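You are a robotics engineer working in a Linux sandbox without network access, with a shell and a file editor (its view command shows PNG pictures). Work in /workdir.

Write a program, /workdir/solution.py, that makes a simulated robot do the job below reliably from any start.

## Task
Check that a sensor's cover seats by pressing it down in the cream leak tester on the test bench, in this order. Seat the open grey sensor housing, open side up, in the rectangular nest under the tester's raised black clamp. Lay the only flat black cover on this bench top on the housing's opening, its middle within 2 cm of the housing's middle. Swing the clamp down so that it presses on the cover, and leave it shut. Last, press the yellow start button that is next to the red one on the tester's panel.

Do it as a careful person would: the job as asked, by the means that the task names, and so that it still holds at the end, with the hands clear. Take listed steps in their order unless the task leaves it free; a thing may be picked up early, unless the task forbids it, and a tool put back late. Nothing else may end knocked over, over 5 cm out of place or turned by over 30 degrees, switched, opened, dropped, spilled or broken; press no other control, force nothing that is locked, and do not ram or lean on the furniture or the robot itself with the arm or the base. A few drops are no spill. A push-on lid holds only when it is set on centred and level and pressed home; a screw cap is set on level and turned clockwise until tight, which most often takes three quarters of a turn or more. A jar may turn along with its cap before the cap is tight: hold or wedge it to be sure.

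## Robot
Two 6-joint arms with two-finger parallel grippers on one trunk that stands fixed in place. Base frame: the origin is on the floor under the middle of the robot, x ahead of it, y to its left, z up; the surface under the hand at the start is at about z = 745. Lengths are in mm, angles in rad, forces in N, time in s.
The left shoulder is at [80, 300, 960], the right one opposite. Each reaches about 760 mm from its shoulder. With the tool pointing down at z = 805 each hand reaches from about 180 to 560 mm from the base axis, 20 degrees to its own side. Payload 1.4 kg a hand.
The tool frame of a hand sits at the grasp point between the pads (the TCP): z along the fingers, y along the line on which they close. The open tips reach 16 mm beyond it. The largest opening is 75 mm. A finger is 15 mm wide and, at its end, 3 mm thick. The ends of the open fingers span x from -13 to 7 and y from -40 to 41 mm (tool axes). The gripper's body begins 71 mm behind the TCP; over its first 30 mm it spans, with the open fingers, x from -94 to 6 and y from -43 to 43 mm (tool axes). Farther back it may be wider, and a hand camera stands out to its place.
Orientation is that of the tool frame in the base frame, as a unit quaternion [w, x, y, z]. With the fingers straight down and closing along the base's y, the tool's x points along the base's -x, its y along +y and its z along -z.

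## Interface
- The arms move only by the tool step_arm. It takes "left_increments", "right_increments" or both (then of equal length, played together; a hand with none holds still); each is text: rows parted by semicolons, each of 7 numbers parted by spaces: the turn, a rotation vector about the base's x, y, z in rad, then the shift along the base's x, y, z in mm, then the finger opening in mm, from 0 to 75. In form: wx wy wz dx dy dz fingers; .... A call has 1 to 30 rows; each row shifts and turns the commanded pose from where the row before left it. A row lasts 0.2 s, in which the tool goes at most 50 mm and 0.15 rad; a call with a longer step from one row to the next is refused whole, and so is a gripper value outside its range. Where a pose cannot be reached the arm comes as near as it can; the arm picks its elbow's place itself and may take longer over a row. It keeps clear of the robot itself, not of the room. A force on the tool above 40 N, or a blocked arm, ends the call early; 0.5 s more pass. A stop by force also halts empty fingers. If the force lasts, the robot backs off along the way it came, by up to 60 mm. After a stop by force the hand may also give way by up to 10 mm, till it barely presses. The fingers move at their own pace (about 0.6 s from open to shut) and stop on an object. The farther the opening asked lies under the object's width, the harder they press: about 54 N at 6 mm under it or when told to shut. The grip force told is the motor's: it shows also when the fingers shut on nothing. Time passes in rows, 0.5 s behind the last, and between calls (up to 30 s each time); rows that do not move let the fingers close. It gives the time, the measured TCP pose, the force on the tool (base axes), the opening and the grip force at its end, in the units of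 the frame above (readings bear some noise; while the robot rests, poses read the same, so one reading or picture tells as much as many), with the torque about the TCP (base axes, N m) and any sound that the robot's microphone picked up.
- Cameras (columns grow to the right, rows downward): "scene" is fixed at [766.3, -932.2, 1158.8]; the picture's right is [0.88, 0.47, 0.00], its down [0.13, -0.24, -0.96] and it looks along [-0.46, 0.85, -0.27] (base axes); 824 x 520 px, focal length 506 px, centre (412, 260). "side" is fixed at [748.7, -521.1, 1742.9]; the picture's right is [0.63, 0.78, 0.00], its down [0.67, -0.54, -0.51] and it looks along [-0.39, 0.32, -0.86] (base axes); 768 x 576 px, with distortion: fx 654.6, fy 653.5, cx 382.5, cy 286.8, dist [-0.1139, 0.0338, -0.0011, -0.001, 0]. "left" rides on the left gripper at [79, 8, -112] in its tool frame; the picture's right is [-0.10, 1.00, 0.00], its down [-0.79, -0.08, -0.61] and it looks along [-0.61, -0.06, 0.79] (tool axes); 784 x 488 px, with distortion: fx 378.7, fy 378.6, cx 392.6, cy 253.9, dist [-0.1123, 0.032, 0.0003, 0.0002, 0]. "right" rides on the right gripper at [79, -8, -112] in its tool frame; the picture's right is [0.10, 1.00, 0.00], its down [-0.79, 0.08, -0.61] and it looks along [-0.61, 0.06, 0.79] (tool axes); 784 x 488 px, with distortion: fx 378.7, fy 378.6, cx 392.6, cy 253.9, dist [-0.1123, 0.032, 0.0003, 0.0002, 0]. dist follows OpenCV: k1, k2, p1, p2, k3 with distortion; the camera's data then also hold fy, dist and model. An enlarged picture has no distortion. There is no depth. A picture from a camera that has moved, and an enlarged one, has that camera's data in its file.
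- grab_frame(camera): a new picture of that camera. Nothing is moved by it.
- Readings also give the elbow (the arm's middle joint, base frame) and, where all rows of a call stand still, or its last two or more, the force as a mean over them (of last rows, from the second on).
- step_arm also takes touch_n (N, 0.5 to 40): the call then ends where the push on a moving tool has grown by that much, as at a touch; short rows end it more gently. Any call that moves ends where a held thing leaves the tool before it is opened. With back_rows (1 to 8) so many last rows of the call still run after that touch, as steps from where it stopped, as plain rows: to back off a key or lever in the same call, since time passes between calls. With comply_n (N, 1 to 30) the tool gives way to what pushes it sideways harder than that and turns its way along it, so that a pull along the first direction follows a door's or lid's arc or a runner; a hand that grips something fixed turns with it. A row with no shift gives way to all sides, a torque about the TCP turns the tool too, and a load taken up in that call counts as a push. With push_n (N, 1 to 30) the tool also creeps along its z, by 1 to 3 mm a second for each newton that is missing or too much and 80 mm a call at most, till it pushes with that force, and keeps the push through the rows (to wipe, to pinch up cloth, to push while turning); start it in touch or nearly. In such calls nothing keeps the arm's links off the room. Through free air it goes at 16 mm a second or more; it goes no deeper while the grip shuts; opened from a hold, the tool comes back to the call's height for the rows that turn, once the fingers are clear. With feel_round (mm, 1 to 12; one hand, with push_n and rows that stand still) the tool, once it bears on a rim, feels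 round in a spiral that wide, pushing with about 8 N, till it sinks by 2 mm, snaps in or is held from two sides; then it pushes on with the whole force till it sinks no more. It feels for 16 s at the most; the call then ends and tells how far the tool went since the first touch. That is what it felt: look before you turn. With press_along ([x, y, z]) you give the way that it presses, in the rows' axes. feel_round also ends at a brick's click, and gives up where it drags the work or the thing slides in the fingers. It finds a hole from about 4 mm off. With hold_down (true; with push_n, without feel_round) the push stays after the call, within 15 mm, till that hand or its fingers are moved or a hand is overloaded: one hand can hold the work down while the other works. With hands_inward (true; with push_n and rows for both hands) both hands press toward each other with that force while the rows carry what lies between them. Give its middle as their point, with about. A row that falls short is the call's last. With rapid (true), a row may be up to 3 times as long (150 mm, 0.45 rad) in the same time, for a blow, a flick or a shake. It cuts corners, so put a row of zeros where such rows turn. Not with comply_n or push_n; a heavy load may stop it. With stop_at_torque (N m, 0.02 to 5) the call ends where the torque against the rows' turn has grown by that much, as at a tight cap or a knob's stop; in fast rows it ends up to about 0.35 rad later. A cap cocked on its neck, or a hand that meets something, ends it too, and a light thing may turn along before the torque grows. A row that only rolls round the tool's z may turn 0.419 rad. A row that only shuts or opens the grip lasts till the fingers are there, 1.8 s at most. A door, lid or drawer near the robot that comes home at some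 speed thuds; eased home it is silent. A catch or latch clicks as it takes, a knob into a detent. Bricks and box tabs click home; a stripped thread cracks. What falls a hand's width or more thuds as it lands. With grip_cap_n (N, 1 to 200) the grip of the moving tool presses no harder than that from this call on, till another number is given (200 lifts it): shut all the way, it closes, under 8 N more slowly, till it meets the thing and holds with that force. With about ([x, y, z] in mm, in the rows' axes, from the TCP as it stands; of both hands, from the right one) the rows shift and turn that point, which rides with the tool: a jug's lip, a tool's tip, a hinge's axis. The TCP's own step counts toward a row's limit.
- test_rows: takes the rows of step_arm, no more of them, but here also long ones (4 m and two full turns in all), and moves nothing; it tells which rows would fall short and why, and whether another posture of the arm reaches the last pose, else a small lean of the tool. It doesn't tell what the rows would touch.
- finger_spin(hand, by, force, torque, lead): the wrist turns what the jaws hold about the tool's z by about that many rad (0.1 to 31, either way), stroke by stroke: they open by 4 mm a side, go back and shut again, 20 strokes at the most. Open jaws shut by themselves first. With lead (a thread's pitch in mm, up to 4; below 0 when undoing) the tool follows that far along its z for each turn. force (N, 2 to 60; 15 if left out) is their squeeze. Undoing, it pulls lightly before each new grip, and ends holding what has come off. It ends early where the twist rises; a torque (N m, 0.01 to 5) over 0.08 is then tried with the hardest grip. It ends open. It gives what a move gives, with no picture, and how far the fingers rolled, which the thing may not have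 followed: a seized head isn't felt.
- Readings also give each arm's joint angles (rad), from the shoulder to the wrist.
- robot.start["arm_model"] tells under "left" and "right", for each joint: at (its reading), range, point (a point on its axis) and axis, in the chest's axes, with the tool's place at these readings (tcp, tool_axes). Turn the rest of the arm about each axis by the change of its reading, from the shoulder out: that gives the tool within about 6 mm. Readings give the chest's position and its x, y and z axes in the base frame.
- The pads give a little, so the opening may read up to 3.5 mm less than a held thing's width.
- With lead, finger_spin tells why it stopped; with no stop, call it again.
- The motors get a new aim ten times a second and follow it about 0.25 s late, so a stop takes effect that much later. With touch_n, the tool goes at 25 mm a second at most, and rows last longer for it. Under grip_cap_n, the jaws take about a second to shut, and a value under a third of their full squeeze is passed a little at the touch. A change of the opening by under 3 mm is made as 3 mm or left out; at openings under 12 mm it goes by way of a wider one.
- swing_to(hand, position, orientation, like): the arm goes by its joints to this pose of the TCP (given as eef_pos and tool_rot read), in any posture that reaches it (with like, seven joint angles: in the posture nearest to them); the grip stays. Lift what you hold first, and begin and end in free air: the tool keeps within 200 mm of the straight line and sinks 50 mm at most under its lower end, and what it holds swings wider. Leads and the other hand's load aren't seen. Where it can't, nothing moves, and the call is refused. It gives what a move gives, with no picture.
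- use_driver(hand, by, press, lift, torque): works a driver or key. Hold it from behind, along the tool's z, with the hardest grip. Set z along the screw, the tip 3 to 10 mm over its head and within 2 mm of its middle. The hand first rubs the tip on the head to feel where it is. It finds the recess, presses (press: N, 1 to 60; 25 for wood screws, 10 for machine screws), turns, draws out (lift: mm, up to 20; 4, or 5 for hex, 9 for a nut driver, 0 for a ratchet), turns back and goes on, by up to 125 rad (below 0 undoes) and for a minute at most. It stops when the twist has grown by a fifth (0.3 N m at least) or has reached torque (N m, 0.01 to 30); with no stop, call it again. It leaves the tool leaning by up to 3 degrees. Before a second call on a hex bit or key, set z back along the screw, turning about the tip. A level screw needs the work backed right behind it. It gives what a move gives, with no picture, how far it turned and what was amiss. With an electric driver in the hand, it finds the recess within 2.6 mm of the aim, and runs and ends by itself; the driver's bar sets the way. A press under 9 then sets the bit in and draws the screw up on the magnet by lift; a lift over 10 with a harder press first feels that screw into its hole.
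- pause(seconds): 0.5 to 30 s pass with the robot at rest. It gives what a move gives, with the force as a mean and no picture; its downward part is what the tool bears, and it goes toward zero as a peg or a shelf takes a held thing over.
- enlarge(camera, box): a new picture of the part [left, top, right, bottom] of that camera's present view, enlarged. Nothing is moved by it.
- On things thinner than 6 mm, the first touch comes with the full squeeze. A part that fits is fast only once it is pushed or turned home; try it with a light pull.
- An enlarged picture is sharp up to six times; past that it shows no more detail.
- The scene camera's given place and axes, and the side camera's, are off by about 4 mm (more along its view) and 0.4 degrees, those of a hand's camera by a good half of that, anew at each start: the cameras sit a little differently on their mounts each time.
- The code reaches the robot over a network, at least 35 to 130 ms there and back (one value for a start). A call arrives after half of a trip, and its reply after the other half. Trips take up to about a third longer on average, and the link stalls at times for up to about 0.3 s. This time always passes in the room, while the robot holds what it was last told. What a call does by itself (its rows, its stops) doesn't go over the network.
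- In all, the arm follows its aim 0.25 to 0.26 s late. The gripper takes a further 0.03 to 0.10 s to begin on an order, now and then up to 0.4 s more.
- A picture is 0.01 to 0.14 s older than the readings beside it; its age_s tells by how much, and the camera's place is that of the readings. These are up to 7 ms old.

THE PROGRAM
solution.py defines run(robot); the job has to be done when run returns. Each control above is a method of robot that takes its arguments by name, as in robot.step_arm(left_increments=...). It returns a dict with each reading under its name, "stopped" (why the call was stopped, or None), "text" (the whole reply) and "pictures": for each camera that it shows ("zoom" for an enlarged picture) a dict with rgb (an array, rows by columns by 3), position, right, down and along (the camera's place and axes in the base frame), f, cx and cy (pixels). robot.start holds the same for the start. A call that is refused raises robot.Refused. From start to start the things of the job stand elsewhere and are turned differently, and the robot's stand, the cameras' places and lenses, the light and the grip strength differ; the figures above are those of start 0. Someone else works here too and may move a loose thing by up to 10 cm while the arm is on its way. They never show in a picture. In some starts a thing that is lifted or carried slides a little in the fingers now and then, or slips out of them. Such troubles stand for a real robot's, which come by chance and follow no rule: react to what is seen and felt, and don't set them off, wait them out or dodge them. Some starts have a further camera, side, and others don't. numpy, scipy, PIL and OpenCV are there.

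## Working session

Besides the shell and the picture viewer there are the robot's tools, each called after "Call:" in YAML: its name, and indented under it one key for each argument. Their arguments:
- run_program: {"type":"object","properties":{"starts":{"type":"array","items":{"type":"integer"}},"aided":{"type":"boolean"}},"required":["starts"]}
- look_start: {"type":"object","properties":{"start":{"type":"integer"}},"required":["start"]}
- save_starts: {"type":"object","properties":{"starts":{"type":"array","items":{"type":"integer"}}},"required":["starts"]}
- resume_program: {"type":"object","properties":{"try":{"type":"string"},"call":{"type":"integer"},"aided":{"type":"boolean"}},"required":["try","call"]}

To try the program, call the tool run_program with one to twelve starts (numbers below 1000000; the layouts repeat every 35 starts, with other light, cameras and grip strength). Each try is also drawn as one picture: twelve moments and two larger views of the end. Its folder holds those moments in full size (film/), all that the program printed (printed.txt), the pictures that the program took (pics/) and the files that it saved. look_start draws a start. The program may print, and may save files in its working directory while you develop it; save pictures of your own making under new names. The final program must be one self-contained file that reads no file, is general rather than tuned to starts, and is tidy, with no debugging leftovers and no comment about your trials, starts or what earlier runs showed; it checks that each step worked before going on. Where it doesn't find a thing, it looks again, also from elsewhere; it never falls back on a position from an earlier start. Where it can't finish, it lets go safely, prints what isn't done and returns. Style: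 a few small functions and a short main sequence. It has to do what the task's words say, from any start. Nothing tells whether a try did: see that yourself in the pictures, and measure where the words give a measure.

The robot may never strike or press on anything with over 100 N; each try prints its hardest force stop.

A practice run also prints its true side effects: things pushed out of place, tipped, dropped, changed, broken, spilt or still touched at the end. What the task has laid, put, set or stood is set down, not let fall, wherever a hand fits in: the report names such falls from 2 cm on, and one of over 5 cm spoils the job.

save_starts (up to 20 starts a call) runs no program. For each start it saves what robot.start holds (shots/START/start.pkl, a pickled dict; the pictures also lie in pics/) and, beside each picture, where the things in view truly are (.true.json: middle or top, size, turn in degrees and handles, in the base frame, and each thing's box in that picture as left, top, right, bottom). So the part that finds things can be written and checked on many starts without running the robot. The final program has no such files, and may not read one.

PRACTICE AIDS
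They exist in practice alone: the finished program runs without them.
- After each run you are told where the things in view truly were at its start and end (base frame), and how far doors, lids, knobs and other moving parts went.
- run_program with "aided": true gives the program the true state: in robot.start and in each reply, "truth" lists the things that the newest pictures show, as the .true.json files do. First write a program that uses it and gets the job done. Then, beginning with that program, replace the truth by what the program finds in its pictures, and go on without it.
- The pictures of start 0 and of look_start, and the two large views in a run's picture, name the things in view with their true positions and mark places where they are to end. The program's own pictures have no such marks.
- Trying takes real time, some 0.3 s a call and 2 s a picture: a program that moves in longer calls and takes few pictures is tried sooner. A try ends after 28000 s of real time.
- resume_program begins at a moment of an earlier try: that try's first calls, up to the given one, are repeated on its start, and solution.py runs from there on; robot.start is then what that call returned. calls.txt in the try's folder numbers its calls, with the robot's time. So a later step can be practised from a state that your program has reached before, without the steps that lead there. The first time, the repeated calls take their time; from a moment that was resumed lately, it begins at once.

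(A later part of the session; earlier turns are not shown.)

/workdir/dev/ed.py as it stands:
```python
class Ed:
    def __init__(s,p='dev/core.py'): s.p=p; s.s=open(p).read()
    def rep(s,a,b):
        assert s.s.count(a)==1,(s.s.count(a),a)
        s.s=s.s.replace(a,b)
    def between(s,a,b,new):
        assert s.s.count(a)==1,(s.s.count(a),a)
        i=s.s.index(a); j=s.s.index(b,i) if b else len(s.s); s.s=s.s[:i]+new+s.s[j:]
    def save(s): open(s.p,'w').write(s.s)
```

Call:
run_program:
  starts: [52,55]

```text
start 52: the program ran to its end; ended at 246 s after 135 calls; force stops 0; side effects: none; picture: runs/028_start52/film.png
truly, at the start (base frame, mm): sensor housing middle [420.0, 8.0, 756.0], turned -166.0 degrees; leak tester nest top [540.0, -150.0, 775.0], turned -90.0 degrees; cover middle [398.0, -382.0, 746.0], turned -49.0 degrees; leak tester clamp middle [613.0, -150.0, 900.0], turned to 85.0 degrees (shut 0.0, open 85.0); leak tester start button middle [723.0, -185.0, 995.0], slid to -0.0 (shut 0.0, open 5.0); pin press power switch middle [458.0, 315.0, 787.0], turned to 0.0 degrees (shut 0.0, open 90.0); pin press right start button middle [515.0, 300.0, 822.0], slid to -0.0 (shut 0.0, open 5.0); pin press ram middle [594.0, 395.0, 989.0], slid to -0.0 (shut 0.0, open 68.0); connector pin row middle [596.0, 191.0, 774.0], slid to 0.0 (shut 0.0, open 6.0); capacitor middle [636.0, 212.0, 909.0], turned -89.0 degrees; pin press left start button middle [515.0, 520.0, 822.0], slid to -0.0 (shut 0.0, open 5.0); connector middle [596.0, 191.0, 759.0], turned -88.0 degrees; capacitor middle [636.0, 168.0, 909.0], turned -88.0 degrees; capacitor middle [682.0, 212.0, 909.0], turned -88.0 degrees; connector pin row middle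 [652.0, 190.0, 774.0], slid to 0.0 (shut 0.0, open 6.0); parts bin middle [651.0, 191.0, 795.0], turned -90.0 degrees
truly, at the end (base frame, mm): sensor housing middle [539.0, -149.0, 786.0], turned -90.0 degrees; leak tester nest top [540.0, -150.0, 775.0], turned -90.0 degrees; cover middle [529.0, -146.0, 798.0], turned -89.0 degrees; leak tester clamp middle [551.0, -150.0, 821.0], turned to 0.5 degrees (shut 0.0, open 85.0); leak tester start button middle [723.0, -185.0, 995.0], slid to -0.0 (shut 0.0, open 5.0); pin press power switch middle [458.0, 315.0, 787.0], turned to 0.0 degrees (shut 0.0, open 90.0); pin press right start button middle [515.0, 300.0, 822.0], slid to -0.0 (shut 0.0, open 5.0); leak tester power switch middle [718.0, -345.0, 990.0], turned to 90.0 degrees (shut 0.0, open 90.0); pin press ram middle [594.0, 395.0, 989.0], slid to -0.0 (shut 0.0, open 68.0); connector pin row middle [596.0, 191.0, 774.0], slid to 0.0 (shut 0.0, open 6.0); capacitor middle [636.0, 212.0, 909.0], turned -89.0 degrees; pin press left start button middle [515.0, 520.0, 822.0], slid to -0.0 (shut 0.0, open 5.0); connector middle [596.0, 191.0, 759.0], turned -88.0 degrees; heat sink middle [645.0, 59.0, 900.0], turned -88.0 degrees; capacitor middle [636.0, 168.0, 909.0], turned -88.0 degrees; parts bin middle [705.0, 59.0, 936.0], turned -90.0 degrees
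truly, parts that move: leak tester clamp turns from 0 (shut) to 85 (open) degrees: 85 at the start, 0.5 to 85 on the way, 0.5 at the end; leak tester start button slides from 0 (shut) to 5 (open) mm: -0 at the start, -0 to 5 on the way, -0 at the end; pin press power switch turns from 0 (shut) to 90 (open) degrees: 0 at the start, 0 to 0 on the way, 0 at the end; pin press right start button slides from 0 (shut) to 5 (open) mm: -0 at the start, -0 to -0 on the way, -0 at the end; pin press ram slides from 0 (shut) to 68 (open) mm: -0 at the start, -0 to -0 on the way, -0 at the end; connector pin row slides from 0 (shut) to 6 (open) mm: 0 at the start, 0 to 0 on the way, 0 at the end; pin press left start button slides from 0 (shut) to 5 (open) mm: -0 at the start, -0 to -0 on the way, -0 at the end; leak tester power switch turns from 0 (shut) to 90 (open) degrees: 90 at the start, 90 to 90 on the way, 90 at the end

start 55: the program ran to its end; ended at 222 s after 116 calls; force stops 0; side effects: none; picture: runs/028_start55/film.png
truly, at the start (base frame, mm): sensor housing middle [415.0, -13.0, 756.0], turned -38.0 degrees; leak tester nest top [490.0, -200.0, 775.0], turned -90.0 degrees; cover middle [422.0, -385.0, 746.0], turned -130.0 degrees; leak tester clamp middle [563.0, -200.0, 900.0], turned to 85.0 degrees (shut 0.0, open 85.0); leak tester start button middle [673.0, -235.0, 995.0], slid to -0.0 (shut 0.0, open 5.0); pin press power switch middle [408.0, 265.0, 787.0], turned to 0.0 degrees (shut 0.0, open 90.0); pin press right start button middle [465.0, 250.0, 822.0], slid to -0.0 (shut 0.0, open 5.0); pin press left start button middle [465.0, 470.0, 822.0], slid to -0.0 (shut 0.0, open 5.0); pin press ram middle [544.0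, 345.0, 989.0], slid to -0.0 (shut 0.0, open 68.0); leak tester power switch middle [668.0, -395.0, 990.0], turned to 90.0 degrees (shut 0.0, open 90.0); capacitor middle [586.0, 118.0, 909.0], turned -88.0 degrees; relay middle [552.0, -15.0, 765.0], turned -91.0 degrees; parts bin middle [601.0, 141.0, 795.0], turned -90.0 degrees; heat sink middle [595.0, 9.0, 900.0], turned -88.0 degrees; relay middle [552.0, 32.0, 765.0], turned -92.0 degrees; spare scanner middle [539.0, 607.0, 867.0], turned -90.0 degrees
truly, at the end (base frame, mm): sensor housing middle [489.0, -201.0, 786.0], turned 90.0 degrees; leak tester nest top [490.0, -200.0, 775.0], turned -90.0 degrees; cover middle [476.0, -202.0, 798.0], turned 90.0 degrees; leak tester clamp middle [501.0, -200.0, 821.0], turned to 0.5 degrees (shut 0.0, open 85.0); leak tester start button middle [673.0, -235.0, 995.0], slid to -0.0 (shut 0.0, open 5.0); pin press power switch middle [408.0, 265.0, 787.0], turned to 0.0 degrees (shut 0.0, open 90.0); pin press right start button middle [465.0, 250.0, 822.0], slid to -0.0 (shut 0.0, open 5.0); leak tester power switch middle [668.0, -395.0, 990.0], turned to 90.0 degrees (shut 0.0, open 90.0); pin press left start button middle [465.0, 470.0, 822.0], slid to -0.0 (shut 0.0, open 5.0); pin press ram middle [544.0, 345.0, 989.0], slid to -0.0 (shut 0.0, open 68.0); heat sink middle [595.0, 9.0, 900.0], turned -88.0 degrees; parts bin middle [655.0, 9.0, 936.0], turned -90.0 degrees; heat sink middle [654.0, 8.0, 900.0], turned -90.0 degrees; heat sink middle [714.0, 9.0, 900.0], turned -91.0 degrees; relay middle [552.0, -15.0, 765.0], turned -91.0 degrees; parts bin middle [601.0, 9.0, 795.0], turned -90.0 degrees
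truly, parts that move: leak tester clamp turns from 0 (shut) to 85 (open) degrees: 85 at the start, 0.5 to 85 on the way, 0.5 at the end; leak tester start button slides from 0 (shut) to 5 (open) mm: -0 at the start, -0 to 5 on the way, -0 at the end; pin press power switch turns from 0 (shut) to 90 (open) degrees: 0 at the start, 0 to 0 on the way, 0 at the end; pin press right start button slides from 0 (shut) to 5 (open) mm: -0 at the start, -0 to -0 on the way, -0 at the end; pin press left start button slides from 0 (shut) to 5 (open) mm: -0 at the start, -0 to -0 on the way, -0 at the end; pin press ram slides from 0 (shut) to 68 (open) mm: -0 at the start, -0 to -0 on the way, -0 at the end; leak tester power switch turns from 0 (shut) to 90 (open) degrees: 90 at the start, 90 to 90 on the way, 90 at the end; connector pin row slides from 0 (shut) to 6 (open) mm: 0 at the start, 0 to 0 on the way, 0 at the end
```

```bash
cd /workdir && python3 - <<'E'
import sys; sys.path.insert(0,'dev')
from ed import Ed
e=Ed()
e.rep("# the base frame in the work frame","# the base frame, a guess until surveyed")
e.save()
E
cp dev/core.py dev/core_v9.py && cp dev/core.py solution.py && python3 -c "import solution" && awk 'length>100' solution.py; grep -n "open(\|pickle\|truth\|print(" solution.py; grep -n "#" solution.py | grep -v "# ---"; (python3 -m pyflakes solution.py 2>/dev/null || true)
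```

```text
1195:        print(f"Stopped because {trouble}. Not done: {', '.join(to_do)}.")
17:TIP = 16            # how far the fingertips reach beyond the tool's origin
18:WIDE = 75           # largest opening of the fingers
19:WIDTH = 52          # width of the housing and the cover, across which both are gripped
22:SHY = 1             # parts are set down this far short, as the hand nearly touches the raised clamp
23:LEAST_SEEN = 0.18   # share of a shape's edges that has to be in view
24:GOOD_MATCH = 0.68   # share of those that the picture has to show
25:FAIR_MATCH = 0.6    # the same for the fixture, once its place is known
150:NEIGHBOURS = [block((180, 500), (-290, 85), (0, 600)),          # the tester's cabinet
152:              block((75, 300), (125, 420), (0, 245)),           # parts bins and their shelf
154:              block((0, 300), (450, 700), (0, 600))]            # the pin press
156:FLOOR = 30          # height of the nest's floor
173:DOT = np.array([24, -16, 3])    # the middle of the white vent on the cover
178:PAD = block((-106, -65), (-32, 32), (-26, -3.6))    # these three as seen from the clamp's hinge
184:PANEL = 178         # x of the buttons' faces
552:FRICTION = np.array([0.1, 0.45, 0.2, 0.15, 0.2, 0.2]) * DEGREE   # by which each joint trails
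553:STIFFNESS = np.array([80, 80, 80, 10, 10, 10]) * 1000.0          # of each joint, in N mm per rad
555:MISREADING = np.array([0.5, 0.7, 1, 3, 2, 2.5]) * DEGREE         # spread of each joint's offset
558:STRETCH = np.array([0, -0.43, 1, -0.57, 0, 0])      # turns that only make the arm shorter
574:        self.stand = frame((-520, 150, -745))               # the base frame, a guess until surveyed
575:        self.offsets, self.play = np.zeros(6), np.zeros(6)  # lasting and passing reading errors
579:        self.anchor = slope[:3]     # at the start the hand's place is read well despite the offsets
683:        if joints[0, ELBOW] < 45 * DEGREE:      # a nearly straight arm follows its stretch loosely
949:    sink = 4 if part.plain and pose[2, 3] < FLOOR + 12 else 0   # the tips slide on the support
959:            if sink and tilt(pose) > 10:        # the lower finger has to follow the slope
963:        if arm.bears() and miss[2] < -10:       # a finger stands on something
1056:    if arm.load and arm.reading("gripper_width") > arm.opening + 3:     # else it has slipped out
```

Call:
run_program:
  starts: [100,101,102,103,104,105,106,107,108,109,110,111]

```text
start 100: the program ran to its end; ended at 190 s after 109 calls; force stops 0; side effects: none; picture: runs/029_start100/film.png
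truly, at the start (base frame, mm): sensor housing middle [391.0, -138.0, 756.0], turned 124.0 degrees; leak tester nest top [540.0, -200.0, 775.0], turned -90.0 degrees; cover middle [416.0, -442.0, 746.0], turned -179.0 degrees; leak tester clamp middle [613.0, -200.0, 900.0], turned to 85.0 degrees (shut 0.0, open 85.0); leak tester start button middle [723.0, -235.0, 995.0], slid to -0.0 (shut 0.0, open 5.0); pin press power switch middle [458.0, 265.0, 787.0], turned to 0.0 degrees (shut 0.0, open 90.0); pin press right start button middle [515.0, 250.0, 822.0], slid to -0.0 (shut 0.0, open 5.0); pin press left start button middle [515.0, 470.0, 822.0], slid to -0.0 (shut 0.0, open 5.0); pin press ram middle [594.0, 345.0, 989.0], slid to -0.0 (shut 0.0, open 68.0); connector pin row middle [617.0, 141.0, 774.0], slid to 0.0 (shut 0.0, open 6.0); connector middle [617.0, 141.0, 759.0], turned -88.0 degrees; capacitor middle [636.0, 118.0, 909.0], turned -88.0 degrees; connector pin row middle [673.0, 140.0, 774.0], slid to 0.0 (shut 0.0, open 6.0); parts bin middle [672.0, 141.0, 795.0], turned -90.0 degrees; connector middle [673.0, 140.0, 759.0], turned -88.0 degrees; leak tester power switch middle [718.0, -395.0, 990.0], turned to 90.0 degrees (shut 0.0, open 90.0)
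truly, at the end (base frame, mm): sensor housing middle [539.0, -202.0, 786.0], turned -90.0 degrees; leak tester nest top [540.0, -200.0, 775.0], turned -90.0 degrees; cover middle [537.0, -201.0, 798.0], turned 90.0 degrees; leak tester clamp middle [551.0, -200.0, 821.0], turned to 0.5 degrees (shut 0.0, open 85.0); leak tester start button middle [723.0, -235.0, 995.0], slid to -0.0 (shut 0.0, open 5.0); pin press power switch middle [458.0, 265.0, 787.0], turned to 0.0 degrees (shut 0.0, open 90.0); pin press right start button middle [515.0, 250.0, 822.0], slid to -0.0 (shut 0.0, open 5.0); leak tester power switch middle [718.0, -395.0, 990.0], turned to 90.0 degrees (shut 0.0, open 90.0); pin press left start button middle [515.0, 470.0, 822.0], slid to -0.0 (shut 0.0, open 5.0); pin press ram middle [594.0, 345.0, 989.0], slid to -0.0 (shut 0.0, open 68.0); heat sink middle [645.0, 9.0, 900.0], turned -88.0 degrees; parts bin middle [705.0, 9.0, 936.0], turned -90.0 degrees; heat sink middle [704.0, 8.0, 900.0], turned -90.0 degrees; connector middle [617.0, 141.0, 759.0], turned -88.0 degrees; capacitor middle [636.0, 118.0, 909.0], turned -88.0 degrees; heat sink middle [764.0, 9.0, 900.0], turned -91.0 degrees
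truly, parts that move: leak tester clamp turns from 0 (shut) to 85 (open) degrees: 85 at the start, 0.5 to 85 on the way, 0.5 at the end; leak tester start button slides from 0 (shut) to 5 (open) mm: -0 at the start, -0 to 5 on the way, -0 at the end; pin press power switch turns from 0 (shut) to 90 (open) degrees: 0 at the start, 0 to 0 on the way, 0 at the end; pin press right start button slides from 0 (shut) to 5 (open) mm: -0 at the start, -0 to -0 on the way, -0 at the end; pin press left start button slides from 0 (shut) to 5 (open) mm: -0 at the start, -0 to -0 on the way, -0 at the end; pin press ram slides from 0 (shut) to 68 (open) mm: -0 at the start, -0 to -0 on the way, -0 at the end; connector pin row slides from 0 (shut) to 6 (open) mm: 0 at the start, 0 to 0 on the way, 0 at the end; leak tester power switch turns from 0 (shut) to 90 (open) degrees: 90 at the start, 90 to 90 on the way, 90 at the end

start 101: the program ran to its end; ended at 200 s after 126 calls; force stops 0; side effects: none; picture: runs/029_start101/film.png
truly, at the start (base frame, mm): sensor housing middle [445.0, 103.0, 756.0], turned -74.0 degrees; leak tester nest top [540.0, -100.0, 775.0], turned -90.0 degrees; cover middle [367.0, -233.0, 746.0], turned -30.0 degrees; leak tester clamp middle [613.0, -100.0, 900.0], turned to 85.0 degrees (shut 0.0, open 85.0); leak tester start button middle [723.0, -135.0, 995.0], slid to -0.0 (shut 0.0, open 5.0); pin press power switch middle [458.0, 365.0, 787.0], turned to 0.0 degrees (shut 0.0, open 90.0); pin press right start button middle [515.0, 350.0, 822.0], slid to -0.0 (shut 0.0, open 5.0); connector pin row middle [594.0, 241.0, 774.0], slid to 0.0 (shut 0.0, open 6.0); connector middle [594.0, 241.0, 759.0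], turned -88.0 degrees; capacitor middle [636.0, 218.0, 909.0], turned -88.0 degrees; pin press ram middle [594.0, 445.0, 989.0], slid to -0.0 (shut 0.0, open 68.0); connector pin row middle [650.0, 240.0, 774.0], slid to 0.0 (shut 0.0, open 6.0); parts bin middle [649.0, 241.0, 795.0], turned -90.0 degrees; connector middle [650.0, 240.0, 759.0], turned -88.0 degrees; relay middle [600.0, 132.0, 765.0], turned -92.0 degrees; pin press left start button middle [515.0, 570.0, 822.0], slid to -0.0 (shut 0.0, open 5.0)
truly, at the end (base frame, mm): sensor housing middle [537.0, -100.0, 786.0], turned -90.0 degrees; leak tester nest top [540.0, -100.0, 775.0], turned -90.0 degrees; cover middle [536.0, -99.0, 798.0], turned -90.0 degrees; leak tester clamp middle [551.0, -100.0, 821.0], turned to 0.5 degrees (shut 0.0, open 85.0); leak tester start button middle [723.0, -135.0, 995.0], slid to -0.0 (shut 0.0, open 5.0); pin press power switch middle [458.0, 365.0, 787.0], turned to 0.0 degrees (shut 0.0, open 90.0); pin press right start button middle [515.0, 350.0, 822.0], slid to -0.0 (shut 0.0, open 5.0); leak tester power switch middle [718.0, -295.0, 990.0], turned to 90.0 degrees (shut 0.0, open 90.0); connector pin row middle [594.0, 241.0, 774.0], slid to 0.0 (shut 0.0, open 6.0); connector middle [594.0, 241.0, 759.0], turned -88.0 degrees; capacitor middle [636.0, 218.0, 909.0], turned -88.0 degrees; pin press ram middle [594.0, 445.0, 989.0], slid to -0.0 (shut 0.0, open 68.0); heat sink middle [645.0, 109.0, 900.0], turned -88.0 degrees; connector pin row middle [650.0, 240.0, 774.0], slid to 0.0 (shut 0.0, open 6.0); parts bin middle [705.0, 109.0, 936.0], turned -90.0 degrees; heat sink middle [704.0, 108.0, 900.0], turned -90.0 degrees
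truly, parts that move: leak tester clamp turns from 0 (shut) to 85 (open) degrees: 85 at the start, 0.5 to 85 on the way, 0.5 at the end; leak tester start button slides from 0 (shut) to 5 (open) mm: -0 at the start, -0 to 5 on the way, -0 at the end; pin press power switch turns from 0 (shut) to 90 (open) degrees: 0 at the start, 0 to 0 on the way, 0 at the end; pin press right start button slides from 0 (shut) to 5 (open) mm: -0 at the start, -0 to -0 on the way, -0 at the end; connector pin row slides from 0 (shut) to 6 (open) mm: 0 at the start, 0 to 0 on the way, 0 at the end; pin press ram slides from 0 (shut) to 68 (open) mm: -0 at the start, -0 to -0 on the way, -0 at the end; pin press left start button slides from 0 (shut) to 5 (open) mm: -0 at the start, -0 to -0 on the way, -0 at the end; leak tester power switch turns from 0 (shut) to 90 (open) degrees: 90 at the start, 90 to 90 on the way, 90 at the end

start 102: the program ran to its end; ended at 172 s after 98 calls; force stops 0; side effects: none; picture: runs/029_start102/film.png
truly, at the start (base frame, mm): sensor housing middle [418.0, 71.0, 756.0], turned -118.0 degrees; leak tester nest top [490.0, -150.0, 775.0], turned -90.0 degrees; cover middle [401.0, -291.0, 746.0], turned 179.0 degrees; leak tester clamp middle [563.0, -150.0, 900.0], turned to 85.0 degrees (shut 0.0, open 85.0); leak tester start button middle [673.0, -185.0, 995.0], slid to -0.0 (shut 0.0, open 5.0); pin press power switch middle [408.0, 315.0, 787.0], turned to 0.0 degrees (shut 0.0, open 90.0); pin press right start button middle [465.0, 300.0, 822.0], slid to -0.0 (shut 0.0, open 5.0); pin press ram middle [544.0, 395.0, 989.0], slid to -0.0 (shut 0.0, open 68.0); pin press left start button middle [465.0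, 520.0, 822.0], slid to -0.0 (shut 0.0, open 5.0); capacitor middle [586.0, 212.0, 909.0], turned -89.0 degrees; leak tester power switch middle [668.0, -345.0, 990.0], turned to 90.0 degrees (shut 0.0, open 90.0); connector pin row middle [565.0, 191.0, 774.0], slid to 0.0 (shut 0.0, open 6.0); connector middle [565.0, 191.0, 759.0], turned -88.0 degrees; capacitor middle [586.0, 168.0, 909.0], turned -88.0 degrees; connector pin row middle [621.0, 190.0, 774.0], slid to 0.0 (shut 0.0, open 6.0); connector middle [621.0, 190.0, 759.0], turned -88.0 degrees
truly, at the end (base frame, mm): sensor housing middle [489.0, -149.0, 786.0], turned -90.0 degrees; leak tester nest top [490.0, -150.0, 775.0], turned -90.0 degrees; cover middle [485.0, -151.0, 798.0], turned -90.0 degrees; leak tester clamp middle [501.0, -150.0, 821.0], turned to 0.5 degrees (shut 0.0, open 85.0); leak tester start button middle [673.0, -185.0, 995.0], slid to -0.0 (shut 0.0, open 5.0); pin press power switch middle [408.0, 315.0, 787.0], turned to 0.0 degrees (shut 0.0, open 90.0); pin press right start button middle [465.0, 300.0, 822.0], slid to -0.0 (shut 0.0, open 5.0); leak tester power switch middle [668.0, -345.0, 990.0], turned to 90.0 degrees (shut 0.0, open 90.0); heat sink middle [595.0, 59.0, 900.0], turned -88.0 degrees; pin press ram middle [544.0, 395.0, 989.0], slid to -0.0 (shut 0.0, open 68.0); pin press left start button middle [465.0, 520.0, 822.0], slid to -0.0 (shut 0.0, open 5.0); parts bin middle [655.0, 59.0, 936.0], turned -90.0 degrees; heat sink middle [654.0, 58.0, 900.0], turned -90.0 degrees; capacitor middle [586.0, 212.0, 909.0], turned -89.0 degrees; connector pin row middle [565.0, 191.0, 774.0], slid to 0.0 (shut 0.0, open 6.0); connector middle [565.0, 191.0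, 759.0], turned -88.0 degrees
truly, parts that move: leak tester clamp turns from 0 (shut) to 85 (open) degrees: 85 at the start, 0.5 to 85 on the way, 0.5 at the end; leak tester start button slides from 0 (shut) to 5 (open) mm: -0 at the start, -0 to 5 on the way, -0 at the end; pin press power switch turns from 0 (shut) to 90 (open) degrees: 0 at the start, 0 to 0 on the way, 0 at the end; pin press right start button slides from 0 (shut) to 5 (open) mm: -0 at the start, -0 to -0 on the way, -0 at the end; pin press ram slides from 0 (shut) to 68 (open) mm: -0 at the start, -0 to -0 on the way, -0 at the end; pin press left start button slides from 0 (shut) to 5 (open) mm: -0 at the start, -0 to -0 on the way, -0 at the end; leak tester power switch turns from 0 (shut) to 90 (open) degrees: 90 at the start, 90 to 90 on the way, 90 at the end; connector pin row slides from 0 (shut) to 6 (open) mm: 0 at the start, 0 to 0 on the way, 0 at the end

start 103: the program ran to its end; ended at 353 s after 194 calls; force stops 0; side effects: none; picture: runs/029_start103/film.png
truly, at the start (base frame, mm): sensor housing middle [446.0, 133.0, 756.0], turned 35.0 degrees; leak tester nest top [540.0, -150.0, 775.0], turned -90.0 degrees; cover middle [461.0, -302.0, 746.0], turned 58.0 degrees; leak tester clamp middle [613.0, -150.0, 900.0], turned to 85.0 degrees (shut 0.0, open 85.0); leak tester start button middle [723.0, -185.0, 995.0], slid to -0.0 (shut 0.0, open 5.0); pin press power switch middle [458.0, 315.0, 787.0], turned to 0.0 degrees (shut 0.0, open 90.0); pin press right start button middle [515.0, 300.0, 822.0], slid to -0.0 (shut 0.0, open 5.0); pin press ram middle [594.0, 395.0, 989.0], slid to -0.0 (shut 0.0, open 68.0); connector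 pin row middle [592.0, 191.0, 774.0], slid to 0.0 (shut 0.0, open 6.0); connector middle [592.0, 191.0, 759.0], turned -88.0 degrees; pin press left start button middle [515.0, 520.0, 822.0], slid to -0.0 (shut 0.0, open 5.0); capacitor middle [636.0, 168.0, 909.0], turned -88.0 degrees; connector pin row middle [648.0, 190.0, 774.0], slid to 0.0 (shut 0.0, open 6.0); capacitor middle [682.0, 212.0, 909.0], turned -88.0 degrees; parts bin middle [647.0, 191.0, 795.0], turned -90.0 degrees; connector middle [648.0, 190.0, 759.0], turned -88.0 degrees
truly, at the end (base frame, mm): sensor housing middle [540.0, -151.0, 786.0], turned 90.0 degrees; leak tester nest top [540.0, -150.0, 775.0], turned -90.0 degrees; cover middle [536.0, -152.0, 798.0], turned -90.0 degrees; leak tester clamp middle [551.0, -150.0, 821.0], turned to 0.5 degrees (shut 0.0, open 85.0); leak tester start button middle [723.0, -185.0, 995.0], slid to -0.0 (shut 0.0, open 5.0); pin press power switch middle [458.0, 315.0, 787.0], turned to 0.0 degrees (shut 0.0, open 90.0); leak tester power switch middle [718.0, -345.0, 990.0], turned to 90.0 degrees (shut 0.0, open 90.0); pin press ram middle [594.0, 395.0, 989.0], slid to -0.0 (shut 0.0, open 68.0); heat sink middle [645.0, 59.0, 900.0], turned -88.0 degrees; parts bin middle [705.0, 59.0, 936.0], turned -90.0 degrees; heat sink middle [704.0, 58.0, 900.0], turned -90.0 degrees; pin press left start button middle [515.0, 520.0, 822.0], slid to -0.0 (shut 0.0, open 5.0); connector pin row middle [592.0, 191.0, 774.0], slid to 0.0 (shut 0.0, open 6.0); capacitor middle [636.0, 168.0, 909.0], turned -88.0 degrees; connector middle [592.0, 191.0, 759.0], turned -88.0 degrees; heat sink middle [764.0, 59.0, 900.0], turned -91.0 degrees
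truly, parts that move: leak tester clamp turns from 0 (shut) to 85 (open) degrees: 85 at the start, 0.5 to 85 on the way, 0.5 at the end; leak tester start button slides from 0 (shut) to 5 (open) mm: -0 at the start, -0 to 5 on the way, -0 at the end; pin press power switch turns from 0 (shut) to 90 (open) degrees: 0 at the start, 0 to 0 on the way, 0 at the end; pin press right start button slides from 0 (shut) to 5 (open) mm: -0 at the start, -0 to -0 on the way, -0 at the end; pin press ram slides from 0 (shut) to 68 (open) mm: -0 at the start, -0 to -0 on the way, -0 at the end; connector pin row slides from 0 (shut) to 6 (open) mm: 0 at the start, 0 to 0 on the way, 0 at the end; pin press left start button slides from 0 (shut) to 5 (open) mm: -0 at the start, -0 to -0 on the way, -0 at the end; leak tester power switch turns from 0 (shut) to 90 (open) degrees: 90 at the start, 90 to 90 on the way, 90 at the end

start 104: the program ran to its end; ended at 171 s after 137 calls; force stops 0; side effects: none; picture: runs/029_start104/film.png
truly, at the start (base frame, mm): sensor housing middle [333.0, 167.0, 756.0], turned 179.0 degrees; leak tester nest top [490.0, -150.0, 775.0], turned -90.0 degrees; cover middle [358.0, -213.0, 746.0], turned -74.0 degrees; leak tester clamp middle [563.0, -150.0, 900.0], turned to 85.0 degrees (shut 0.0, open 85.0); leak tester start button middle [673.0, -185.0, 995.0], slid to -0.0 (shut 0.0, open 5.0); pin press power switch middle [408.0, 315.0, 787.0], turned to 0.0 degrees (shut 0.0, open 90.0); pin press right start button middle [465.0, 300.0, 822.0], slid to -0.0 (shut 0.0, open 5.0); pin press ram middle [544.0, 395.0, 989.0], slid to -0.0 (shut 0.0, open 68.0); pin press left start button middle [465.0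, 520.0, 822.0], slid to -0.0 (shut 0.0, open 5.0); connector pin row middle [538.0, 191.0, 774.0], slid to 0.0 (shut 0.0, open 6.0); connector middle [538.0, 191.0, 759.0], turned -88.0 degrees; leak tester power switch middle [668.0, -345.0, 990.0], turned to 90.0 degrees (shut 0.0, open 90.0); capacitor middle [586.0, 212.0, 909.0], turned -89.0 degrees; capacitor middle [586.0, 168.0, 909.0], turned -88.0 degrees; connector pin row middle [594.0, 190.0, 774.0], slid to 0.0 (shut 0.0, open 6.0); connector middle [594.0, 190.0, 759.0], turned -88.0 degrees
truly, at the end (base frame, mm): sensor housing middle [333.0, 167.0, 756.0], turned 179.0 degrees; leak tester nest top [490.0, -150.0, 775.0], turned -90.0 degrees; cover middle [358.0, -213.0, 746.0], turned -74.0 degrees; leak tester clamp middle [563.0, -150.0, 900.0], turned to 85.0 degrees (shut 0.0, open 85.0); leak tester start button middle [673.0, -185.0, 995.0], slid to -0.0 (shut 0.0, open 5.0); pin press power switch middle [408.0, 315.0, 787.0], turned to 0.0 degrees (shut 0.0, open 90.0); pin press right start button middle [465.0, 300.0, 822.0], slid to -0.0 (shut 0.0, open 5.0); connector pin row middle [538.0, 191.0, 774.0], slid to 0.0 (shut 0.0, open 6.0); connector middle [538.0, 191.0, 759.0], turned -88.0 degrees; capacitor middle [586.0, 168.0, 909.0], turned -88.0 degrees; capacitor middle [586.0, 212.0, 909.0], turned -89.0 degrees; relay middle [544.0, 35.0, 765.0], turned -91.0 degrees; pin press ram middle [544.0, 395.0, 989.0], slid to -0.0 (shut 0.0, open 68.0); pin press left start button middle [465.0, 520.0, 822.0], slid to -0.0 (shut 0.0, open 5.0); connector pin row middle [594.0, 190.0, 774.0], slid to 0.0 (shut 0.0, open 6.0); connector middle [594.0, 190.0, 759.0], turned -88.0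 degrees
truly, parts that move: leak tester clamp turns from 0 (shut) to 85 (open) degrees: 85 at the start, 85 to 85 on the way, 85 at the end; leak tester start button slides from 0 (shut) to 5 (open) mm: -0 at the start, -0 to -0 on the way, -0 at the end; pin press power switch turns from 0 (shut) to 90 (open) degrees: 0 at the start, 0 to 0 on the way, 0 at the end; pin press right start button slides from 0 (shut) to 5 (open) mm: -0 at the start, -0 to -0 on the way, -0 at the end; pin press ram slides from 0 (shut) to 68 (open) mm: -0 at the start, -0 to -0 on the way, -0 at the end; pin press left start button slides from 0 (shut) to 5 (open) mm: -0 at the start, -0 to -0 on the way, -0 at the end; connector pin row slides from 0 (shut) to 6 (open) mm: 0 at the start, 0 to 0 on the way, 0 at the end; leak tester power switch turns from 0 (shut) to 90 (open) degrees: 90 at the start, 90 to 90 on the way, 90 at the end
Stopped because the housing would not stay in its place. Not done: seat the housing, lay the cover on it, shut the clamp, press start.

start 105: the program ran to its end; ended at 186 s after 106 calls; force stops 0; side effects: none; picture: runs/029_start105/film.png
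truly, at the start (base frame, mm): sensor housing middle [434.0, -16.0, 756.0], turned -81.0 degrees; leak tester nest top [490.0, -200.0, 775.0], turned -90.0 degrees; cover middle [438.0, -454.0, 746.0], turned -12.0 degrees; leak tester clamp middle [563.0, -200.0, 900.0], turned to 85.0 degrees (shut 0.0, open 85.0); pin press power switch middle [408.0, 265.0, 787.0], turned to 0.0 degrees (shut 0.0, open 90.0); pin press right start button middle [465.0, 250.0, 822.0], slid to -0.0 (shut 0.0, open 5.0); pin press left start button middle [465.0, 470.0, 822.0], slid to -0.0 (shut 0.0, open 5.0); pin press ram middle [544.0, 345.0, 989.0], slid to -0.0 (shut 0.0, open 68.0); leak tester power switch middle [668.0, -395.0, 990.0], turned to 90.0 degrees (shut 0.0, open 90.0); connector pin row middle [547.0, 141.0, 774.0], slid to 0.0 (shut 0.0, open 6.0); connector middle [547.0, 141.0, 759.0], turned -88.0 degrees; capacitor middle [586.0, 118.0, 909.0], turned -88.0 degrees; relay middle [553.0, -15.0, 765.0], turned -91.0 degrees; parts bin middle [602.0, 141.0, 795.0], turned -90.0 degrees; heat sink middle [595.0, 9.0, 900.0], turned -88.0 degrees; relay middle [553.0, 32.0, 765.0], turned -92.0 degrees
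truly, at the end (base frame, mm): sensor housing middle [488.0, -201.0, 786.0], turned -90.0 degrees; leak tester nest top [490.0, -200.0, 775.0], turned -90.0 degrees; cover middle [486.0, -202.0, 798.0], turned -90.0 degrees; leak tester clamp middle [501.0, -200.0, 821.0], turned to 0.5 degrees (shut 0.0, open 85.0); leak tester start button middle [673.0, -235.0, 995.0], slid to -0.0 (shut 0.0, open 5.0); pin press power switch middle [408.0, 265.0, 787.0], turned to 0.0 degrees (shut 0.0, open 90.0); pin press right start button middle [465.0, 250.0, 822.0], slid to -0.0 (shut 0.0, open 5.0); leak tester power switch middle [668.0, -395.0, 990.0], turned to 90.0 degrees (shut 0.0, open 90.0); pin press left start button middle [465.0, 470.0, 822.0], slid to -0.0 (shut 0.0, open 5.0); pin press ram middle [544.0, 345.0, 989.0], slid to -0.0 (shut 0.0, open 68.0); heat sink middle [595.0, 9.0, 900.0], turned -88.0 degrees; parts bin middle [655.0, 9.0, 936.0], turned -90.0 degrees; heat sink middle [654.0, 8.0, 900.0], turned -90.0 degrees; heat sink middle [714.0, 9.0, 900.0], turned -91.0 degrees; relay middle [553.0, -15.0, 765.0], turned -91.0 degrees; parts bin middle [602.0, 9.0, 795.0], turned -90.0 degrees
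truly, parts that move: leak tester clamp turns from 0 (shut) to 85 (open) degrees: 85 at the start, 0.5 to 85 on the way, 0.5 at the end; pin press power switch turns from 0 (shut) to 90 (open) degrees: 0 at the start, 0 to 0 on the way, 0 at the end; pin press right start button slides from 0 (shut) to 5 (open) mm: -0 at the start, -0 to -0 on the way, -0 at the end; pin press left start button slides from 0 (shut) to 5 (open) mm: -0 at the start, -0 to -0 on the way, -0 at the end; pin press ram slides from 0 (shut) to 68 (open) mm: -0 at the start, -0 to -0 on the way, -0 at the end; leak tester power switch turns from 0 (shut) to 90 (open) degrees: 90 at the start, 90 to 90 on the way, 90 at the end; connector pin row slides from 0 (shut) to 6 (open) mm: 0 at the start, 0 to 0 on the way, 0 at the end; scanner dock power switch turns from 0 (shut) to 90 (open) degrees: 0 at the start, 0 to 0 on the way, 0 at the end

start 106: the program ran to its end; ended at 196 s after 119 calls; force stops 0; side effects: none; picture: runs/029_start106/film.png
truly, at the start (base frame, mm): sensor housing middle [314.0, 88.0, 756.0], turned -85.0 degrees; leak tester nest top [490.0, -200.0, 775.0], turned -90.0 degrees; cover middle [448.0, -464.0, 746.0], turned -62.0 degrees; leak tester clamp middle [563.0, -200.0, 900.0], turned to 85.0 degrees (shut 0.0, open 85.0); leak tester start button middle [673.0, -235.0, 995.0], slid to -0.0 (shut 0.0, open 5.0); pin press power switch middle [408.0, 265.0, 787.0], turned to 0.0 degrees (shut 0.0, open 90.0); pin press right start button middle [465.0, 250.0, 822.0], slid to -0.0 (shut 0.0, open 5.0); pin press left start button middle [465.0, 470.0, 822.0], slid to -0.0 (shut 0.0, open 5.0); pin press ram middle [544.0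, 345.0, 989.0], slid to -0.0 (shut 0.0, open 68.0); leak tester power switch middle [668.0, -395.0, 990.0], turned to 90.0 degrees (shut 0.0, open 90.0); capacitor middle [586.0, 162.0, 909.0], turned -89.0 degrees; connector pin row middle [558.0, 141.0, 774.0], slid to 0.0 (shut 0.0, open 6.0); connector middle [558.0, 141.0, 759.0], turned -88.0 degrees; capacitor middle [586.0, 118.0, 909.0], turned -88.0 degrees; capacitor middle [632.0, 162.0, 909.0], turned -88.0 degrees; relay middle [564.0, -15.0, 765.0], turned -91.0 degrees
truly, at the end (base frame, mm): sensor housing middle [486.0, -200.0, 786.0], turned -90.0 degrees; leak tester nest top [490.0, -200.0, 775.0], turned -90.0 degrees; cover middle [482.0, -201.0, 798.0], turned 89.0 degrees; leak tester clamp middle [501.0, -200.0, 821.0], turned to 0.5 degrees (shut 0.0, open 85.0); leak tester start button middle [673.0, -235.0, 995.0], slid to -0.0 (shut 0.0, open 5.0); pin press power switch middle [408.0, 265.0, 787.0], turned to 0.0 degrees (shut 0.0, open 90.0); pin press right start button middle [465.0, 250.0, 822.0], slid to -0.0 (shut 0.0, open 5.0); leak tester power switch middle [668.0, -395.0, 990.0], turned to 90.0 degrees (shut 0.0, open 90.0); pin press left start button middle [465.0, 470.0, 822.0], slid to -0.0 (shut 0.0, open 5.0); pin press ram middle [544.0, 345.0, 989.0], slid to -0.0 (shut 0.0, open 68.0); heat sink middle [595.0, 9.0, 900.0], turned -88.0 degrees; heat sink middle [654.0, 8.0, 900.0], turned -90.0 degrees; parts bin middle [655.0, 9.0, 936.0], turned -90.0 degrees; capacitor middle [586.0, 162.0, 909.0], turned -89.0 degrees; heat sink middle [714.0, 9.0, 900.0], turned -91.0 degrees; relay middle [564.0, -15.0, 765.0], turned -91.0 degrees
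truly, parts that move: leak tester clamp turns from 0 (shut) to 85 (open) degrees: 85 at the start, 0.5 to 85 on the way, 0.5 at the end; leak tester start button slides from 0 (shut) to 5 (open) mm: -0 at the start, -0 to 5 on the way, -0 at the end; pin press power switch turns from 0 (shut) to 90 (open) degrees: 0 at the start, 0 to 0 on the way, 0 at the end; pin press right start button slides from 0 (shut) to 5 (open) mm: -0 at the start, -0 to -0 on the way, -0 at the end; pin press left start button slides from 0 (shut) to 5 (open) mm: -0 at the start, -0 to -0 on the way, -0 at the end; pin press ram slides from 0 (shut) to 68 (open) mm: -0 at the start, -0 to -0 on the way, -0 at the end; leak tester power switch turns from 0 (shut) to 90 (open) degrees: 90 at the start, 90 to 90 on the way, 90 at the end; connector pin row slides from 0 (shut) to 6 (open) mm: 0 at the start, 0 to 0 on the way, 0 at the end

start 107: the program ran to its end; ended at 198 s after 111 calls; force stops 0; side effects: none; picture: runs/029_start107/film.png
truly, at the start (base frame, mm): sensor housing middle [412.0, 115.0, 756.0], turned -95.0 degrees; leak tester nest top [490.0, -150.0, 775.0], turned -90.0 degrees; cover middle [357.0, -359.0, 746.0], turned -84.0 degrees; leak tester clamp middle [563.0, -150.0, 900.0], turned to 85.0 degrees (shut 0.0, open 85.0); leak tester start button middle [673.0, -185.0, 995.0], slid to -0.0 (shut 0.0, open 5.0); pin press power switch middle [408.0, 315.0, 787.0], turned to 0.0 degrees (shut 0.0, open 90.0); pin press right start button middle [465.0, 300.0, 822.0], slid to -0.0 (shut 0.0, open 5.0); pin press ram middle [544.0, 395.0, 989.0], slid to -0.0 (shut 0.0, open 68.0); pin press left start button middle [465.0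, 520.0, 822.0], slid to -0.0 (shut 0.0, open 5.0); connector pin row middle [536.0, 191.0, 774.0], slid to 0.0 (shut 0.0, open 6.0); connector middle [536.0, 191.0, 759.0], turned -88.0 degrees; leak tester power switch middle [668.0, -345.0, 990.0], turned to 90.0 degrees (shut 0.0, open 90.0); capacitor middle [586.0, 212.0, 909.0], turned -89.0 degrees; capacitor middle [586.0, 168.0, 909.0], turned -88.0 degrees; connector pin row middle [592.0, 190.0, 774.0], slid to 0.0 (shut 0.0, open 6.0); connector middle [592.0, 190.0, 759.0], turned -88.0 degrees
truly, at the end (base frame, mm): sensor housing middle [488.0, -149.0, 786.0], turned -90.0 degrees; leak tester nest top [490.0, -150.0, 775.0], turned -90.0 degrees; cover middle [487.0, -151.0, 798.0], turned 90.0 degrees; leak tester clamp middle [501.0, -150.0, 821.0], turned to 0.5 degrees (shut 0.0, open 85.0); leak tester start button middle [673.0, -185.0, 995.0], slid to -0.0 (shut 0.0, open 5.0); pin press power switch middle [408.0, 315.0, 787.0], turned to 0.0 degrees (shut 0.0, open 90.0); pin press right start button middle [465.0, 300.0, 822.0], slid to -0.0 (shut 0.0, open 5.0); leak tester power switch middle [668.0, -345.0, 990.0], turned to 90.0 degrees (shut 0.0, open 90.0); heat sink middle [595.0, 59.0, 900.0], turned -88.0 degrees; pin press ram middle [544.0, 395.0, 989.0], slid to -0.0 (shut 0.0, open 68.0); pin press left start button middle [465.0, 520.0, 822.0], slid to -0.0 (shut 0.0, open 5.0); connector pin row middle [536.0, 191.0, 774.0], slid to 0.0 (shut 0.0, open 6.0); connector middle [536.0, 191.0, 759.0], turned -88.0 degrees; parts bin middle [655.0, 59.0, 936.0], turned -90.0 degrees; heat sink middle [654.0, 58.0, 900.0], turned -90.0 degrees; capacitor middle [586.0, 212.0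, 909.0], turned -89.0 degrees
truly, parts that move: leak tester clamp turns from 0 (shut) to 85 (open) degrees: 85 at the start, 0.5 to 85 on the way, 0.5 at the end; leak tester start button slides from 0 (shut) to 5 (open) mm: -0 at the start, -0 to 5 on the way, -0 at the end; pin press power switch turns from 0 (shut) to 90 (open) degrees: 0 at the start, 0 to 0 on the way, 0 at the end; pin press right start button slides from 0 (shut) to 5 (open) mm: -0 at the start, -0 to -0 on the way, -0 at the end; pin press ram slides from 0 (shut) to 68 (open) mm: -0 at the start, -0 to -0 on the way, -0 at the end; pin press left start button slides from 0 (shut) to 5 (open) mm: -0 at the start, -0 to -0 on the way, -0 at the end; connector pin row slides from 0 (shut) to 6 (open) mm: 0 at the start, 0 to 0 on the way, 0 at the end; leak tester power switch turns from 0 (shut) to 90 (open) degrees: 90 at the start, 90 to 90 on the way, 90 at the end

start 108: the program ran to its end; ended at 209 s after 128 calls; force stops 0; side effects: none; picture: runs/029_start108/film.png
truly, at the start (base frame, mm): sensor housing middle [493.0, 17.0, 756.0], turned -151.0 degrees; leak tester nest top [540.0, -150.0, 775.0], turned -90.0 degrees; cover middle [504.0, -435.0, 746.0], turned -1.0 degrees; leak tester clamp middle [613.0, -150.0, 900.0], turned to 85.0 degrees (shut 0.0, open 85.0); leak tester start button middle [723.0, -185.0, 995.0], slid to -0.0 (shut 0.0, open 5.0); pin press power switch middle [458.0, 315.0, 787.0], turned to 0.0 degrees (shut 0.0, open 90.0); pin press right start button middle [515.0, 300.0, 822.0], slid to -0.0 (shut 0.0, open 5.0); pin press ram middle [594.0, 395.0, 989.0], slid to -0.0 (shut 0.0, open 68.0); pin press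 left start button middle [515.0, 520.0, 822.0], slid to -0.0 (shut 0.0, open 5.0); capacitor middle [636.0, 168.0, 909.0], turned -88.0 degrees; connector pin row middle [626.0, 191.0, 774.0], slid to 0.0 (shut 0.0, open 6.0); connector middle [626.0, 191.0, 759.0], turned -88.0 degrees; capacitor middle [682.0, 212.0, 909.0], turned -88.0 degrees; connector pin row middle [682.0, 190.0, 774.0], slid to 0.0 (shut 0.0, open 6.0); parts bin middle [681.0, 191.0, 795.0], turned -90.0 degrees; connector middle [682.0, 190.0, 759.0], turned -88.0 degrees
truly, at the end (base frame, mm): sensor housing middle [540.0, -148.0, 786.0], turned -90.0 degrees; leak tester nest top [540.0, -150.0, 775.0], turned -90.0 degrees; cover middle [538.0, -148.0, 798.0], turned -90.0 degrees; leak tester clamp middle [551.0, -150.0, 821.0], turned to 0.5 degrees (shut 0.0, open 85.0); leak tester start button middle [723.0, -185.0, 995.0], slid to -0.0 (shut 0.0, open 5.0); pin press power switch middle [458.0, 315.0, 787.0], turned to 0.0 degrees (shut 0.0, open 90.0); pin press right start button middle [515.0, 300.0, 822.0], slid to -0.0 (shut 0.0, open 5.0); leak tester power switch middle [718.0, -345.0, 990.0], turned to 90.0 degrees (shut 0.0, open 90.0); pin press ram middle [594.0, 395.0, 989.0], slid to -0.0 (shut 0.0, open 68.0); pin press left start button middle [515.0, 520.0, 822.0], slid to -0.0 (shut 0.0, open 5.0); heat sink middle [645.0, 59.0, 900.0], turned -88.0 degrees; capacitor middle [636.0, 168.0, 909.0], turned -88.0 degrees; parts bin middle [705.0, 59.0, 936.0], turned -90.0 degrees; connector pin row middle [626.0, 191.0, 774.0], slid to 0.0 (shut 0.0, open 6.0); heat sink middle [704.0, 58.0, 900.0], turned -90.0 degrees; connector middle [626.0, 191.0, 759.0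], turned -88.0 degrees
truly, parts that move: leak tester clamp turns from 0 (shut) to 85 (open) degrees: 85 at the start, 0.5 to 85 on the way, 0.5 at the end; leak tester start button slides from 0 (shut) to 5 (open) mm: -0 at the start, -0 to 5 on the way, -0 at the end; pin press power switch turns from 0 (shut) to 90 (open) degrees: 0 at the start, 0 to 0 on the way, 0 at the end; pin press right start button slides from 0 (shut) to 5 (open) mm: -0 at the start, -0 to -0 on the way, -0 at the end; pin press ram slides from 0 (shut) to 68 (open) mm: -0 at the start, -0 to -0 on the way, -0 at the end; pin press left start button slides from 0 (shut) to 5 (open) mm: -0 at the start, -0 to -0 on the way, -0 at the end; connector pin row slides from 0 (shut) to 6 (open) mm: 0 at the start, 0 to 0 on the way, 0 at the end; leak tester power switch turns from 0 (shut) to 90 (open) degrees: 90 at the start, 90 to 90 on the way, 90 at the end

start 109: the program ran to its end; ended at 177 s after 105 calls; force stops 0; side effects: none; picture: runs/029_start109/film.png
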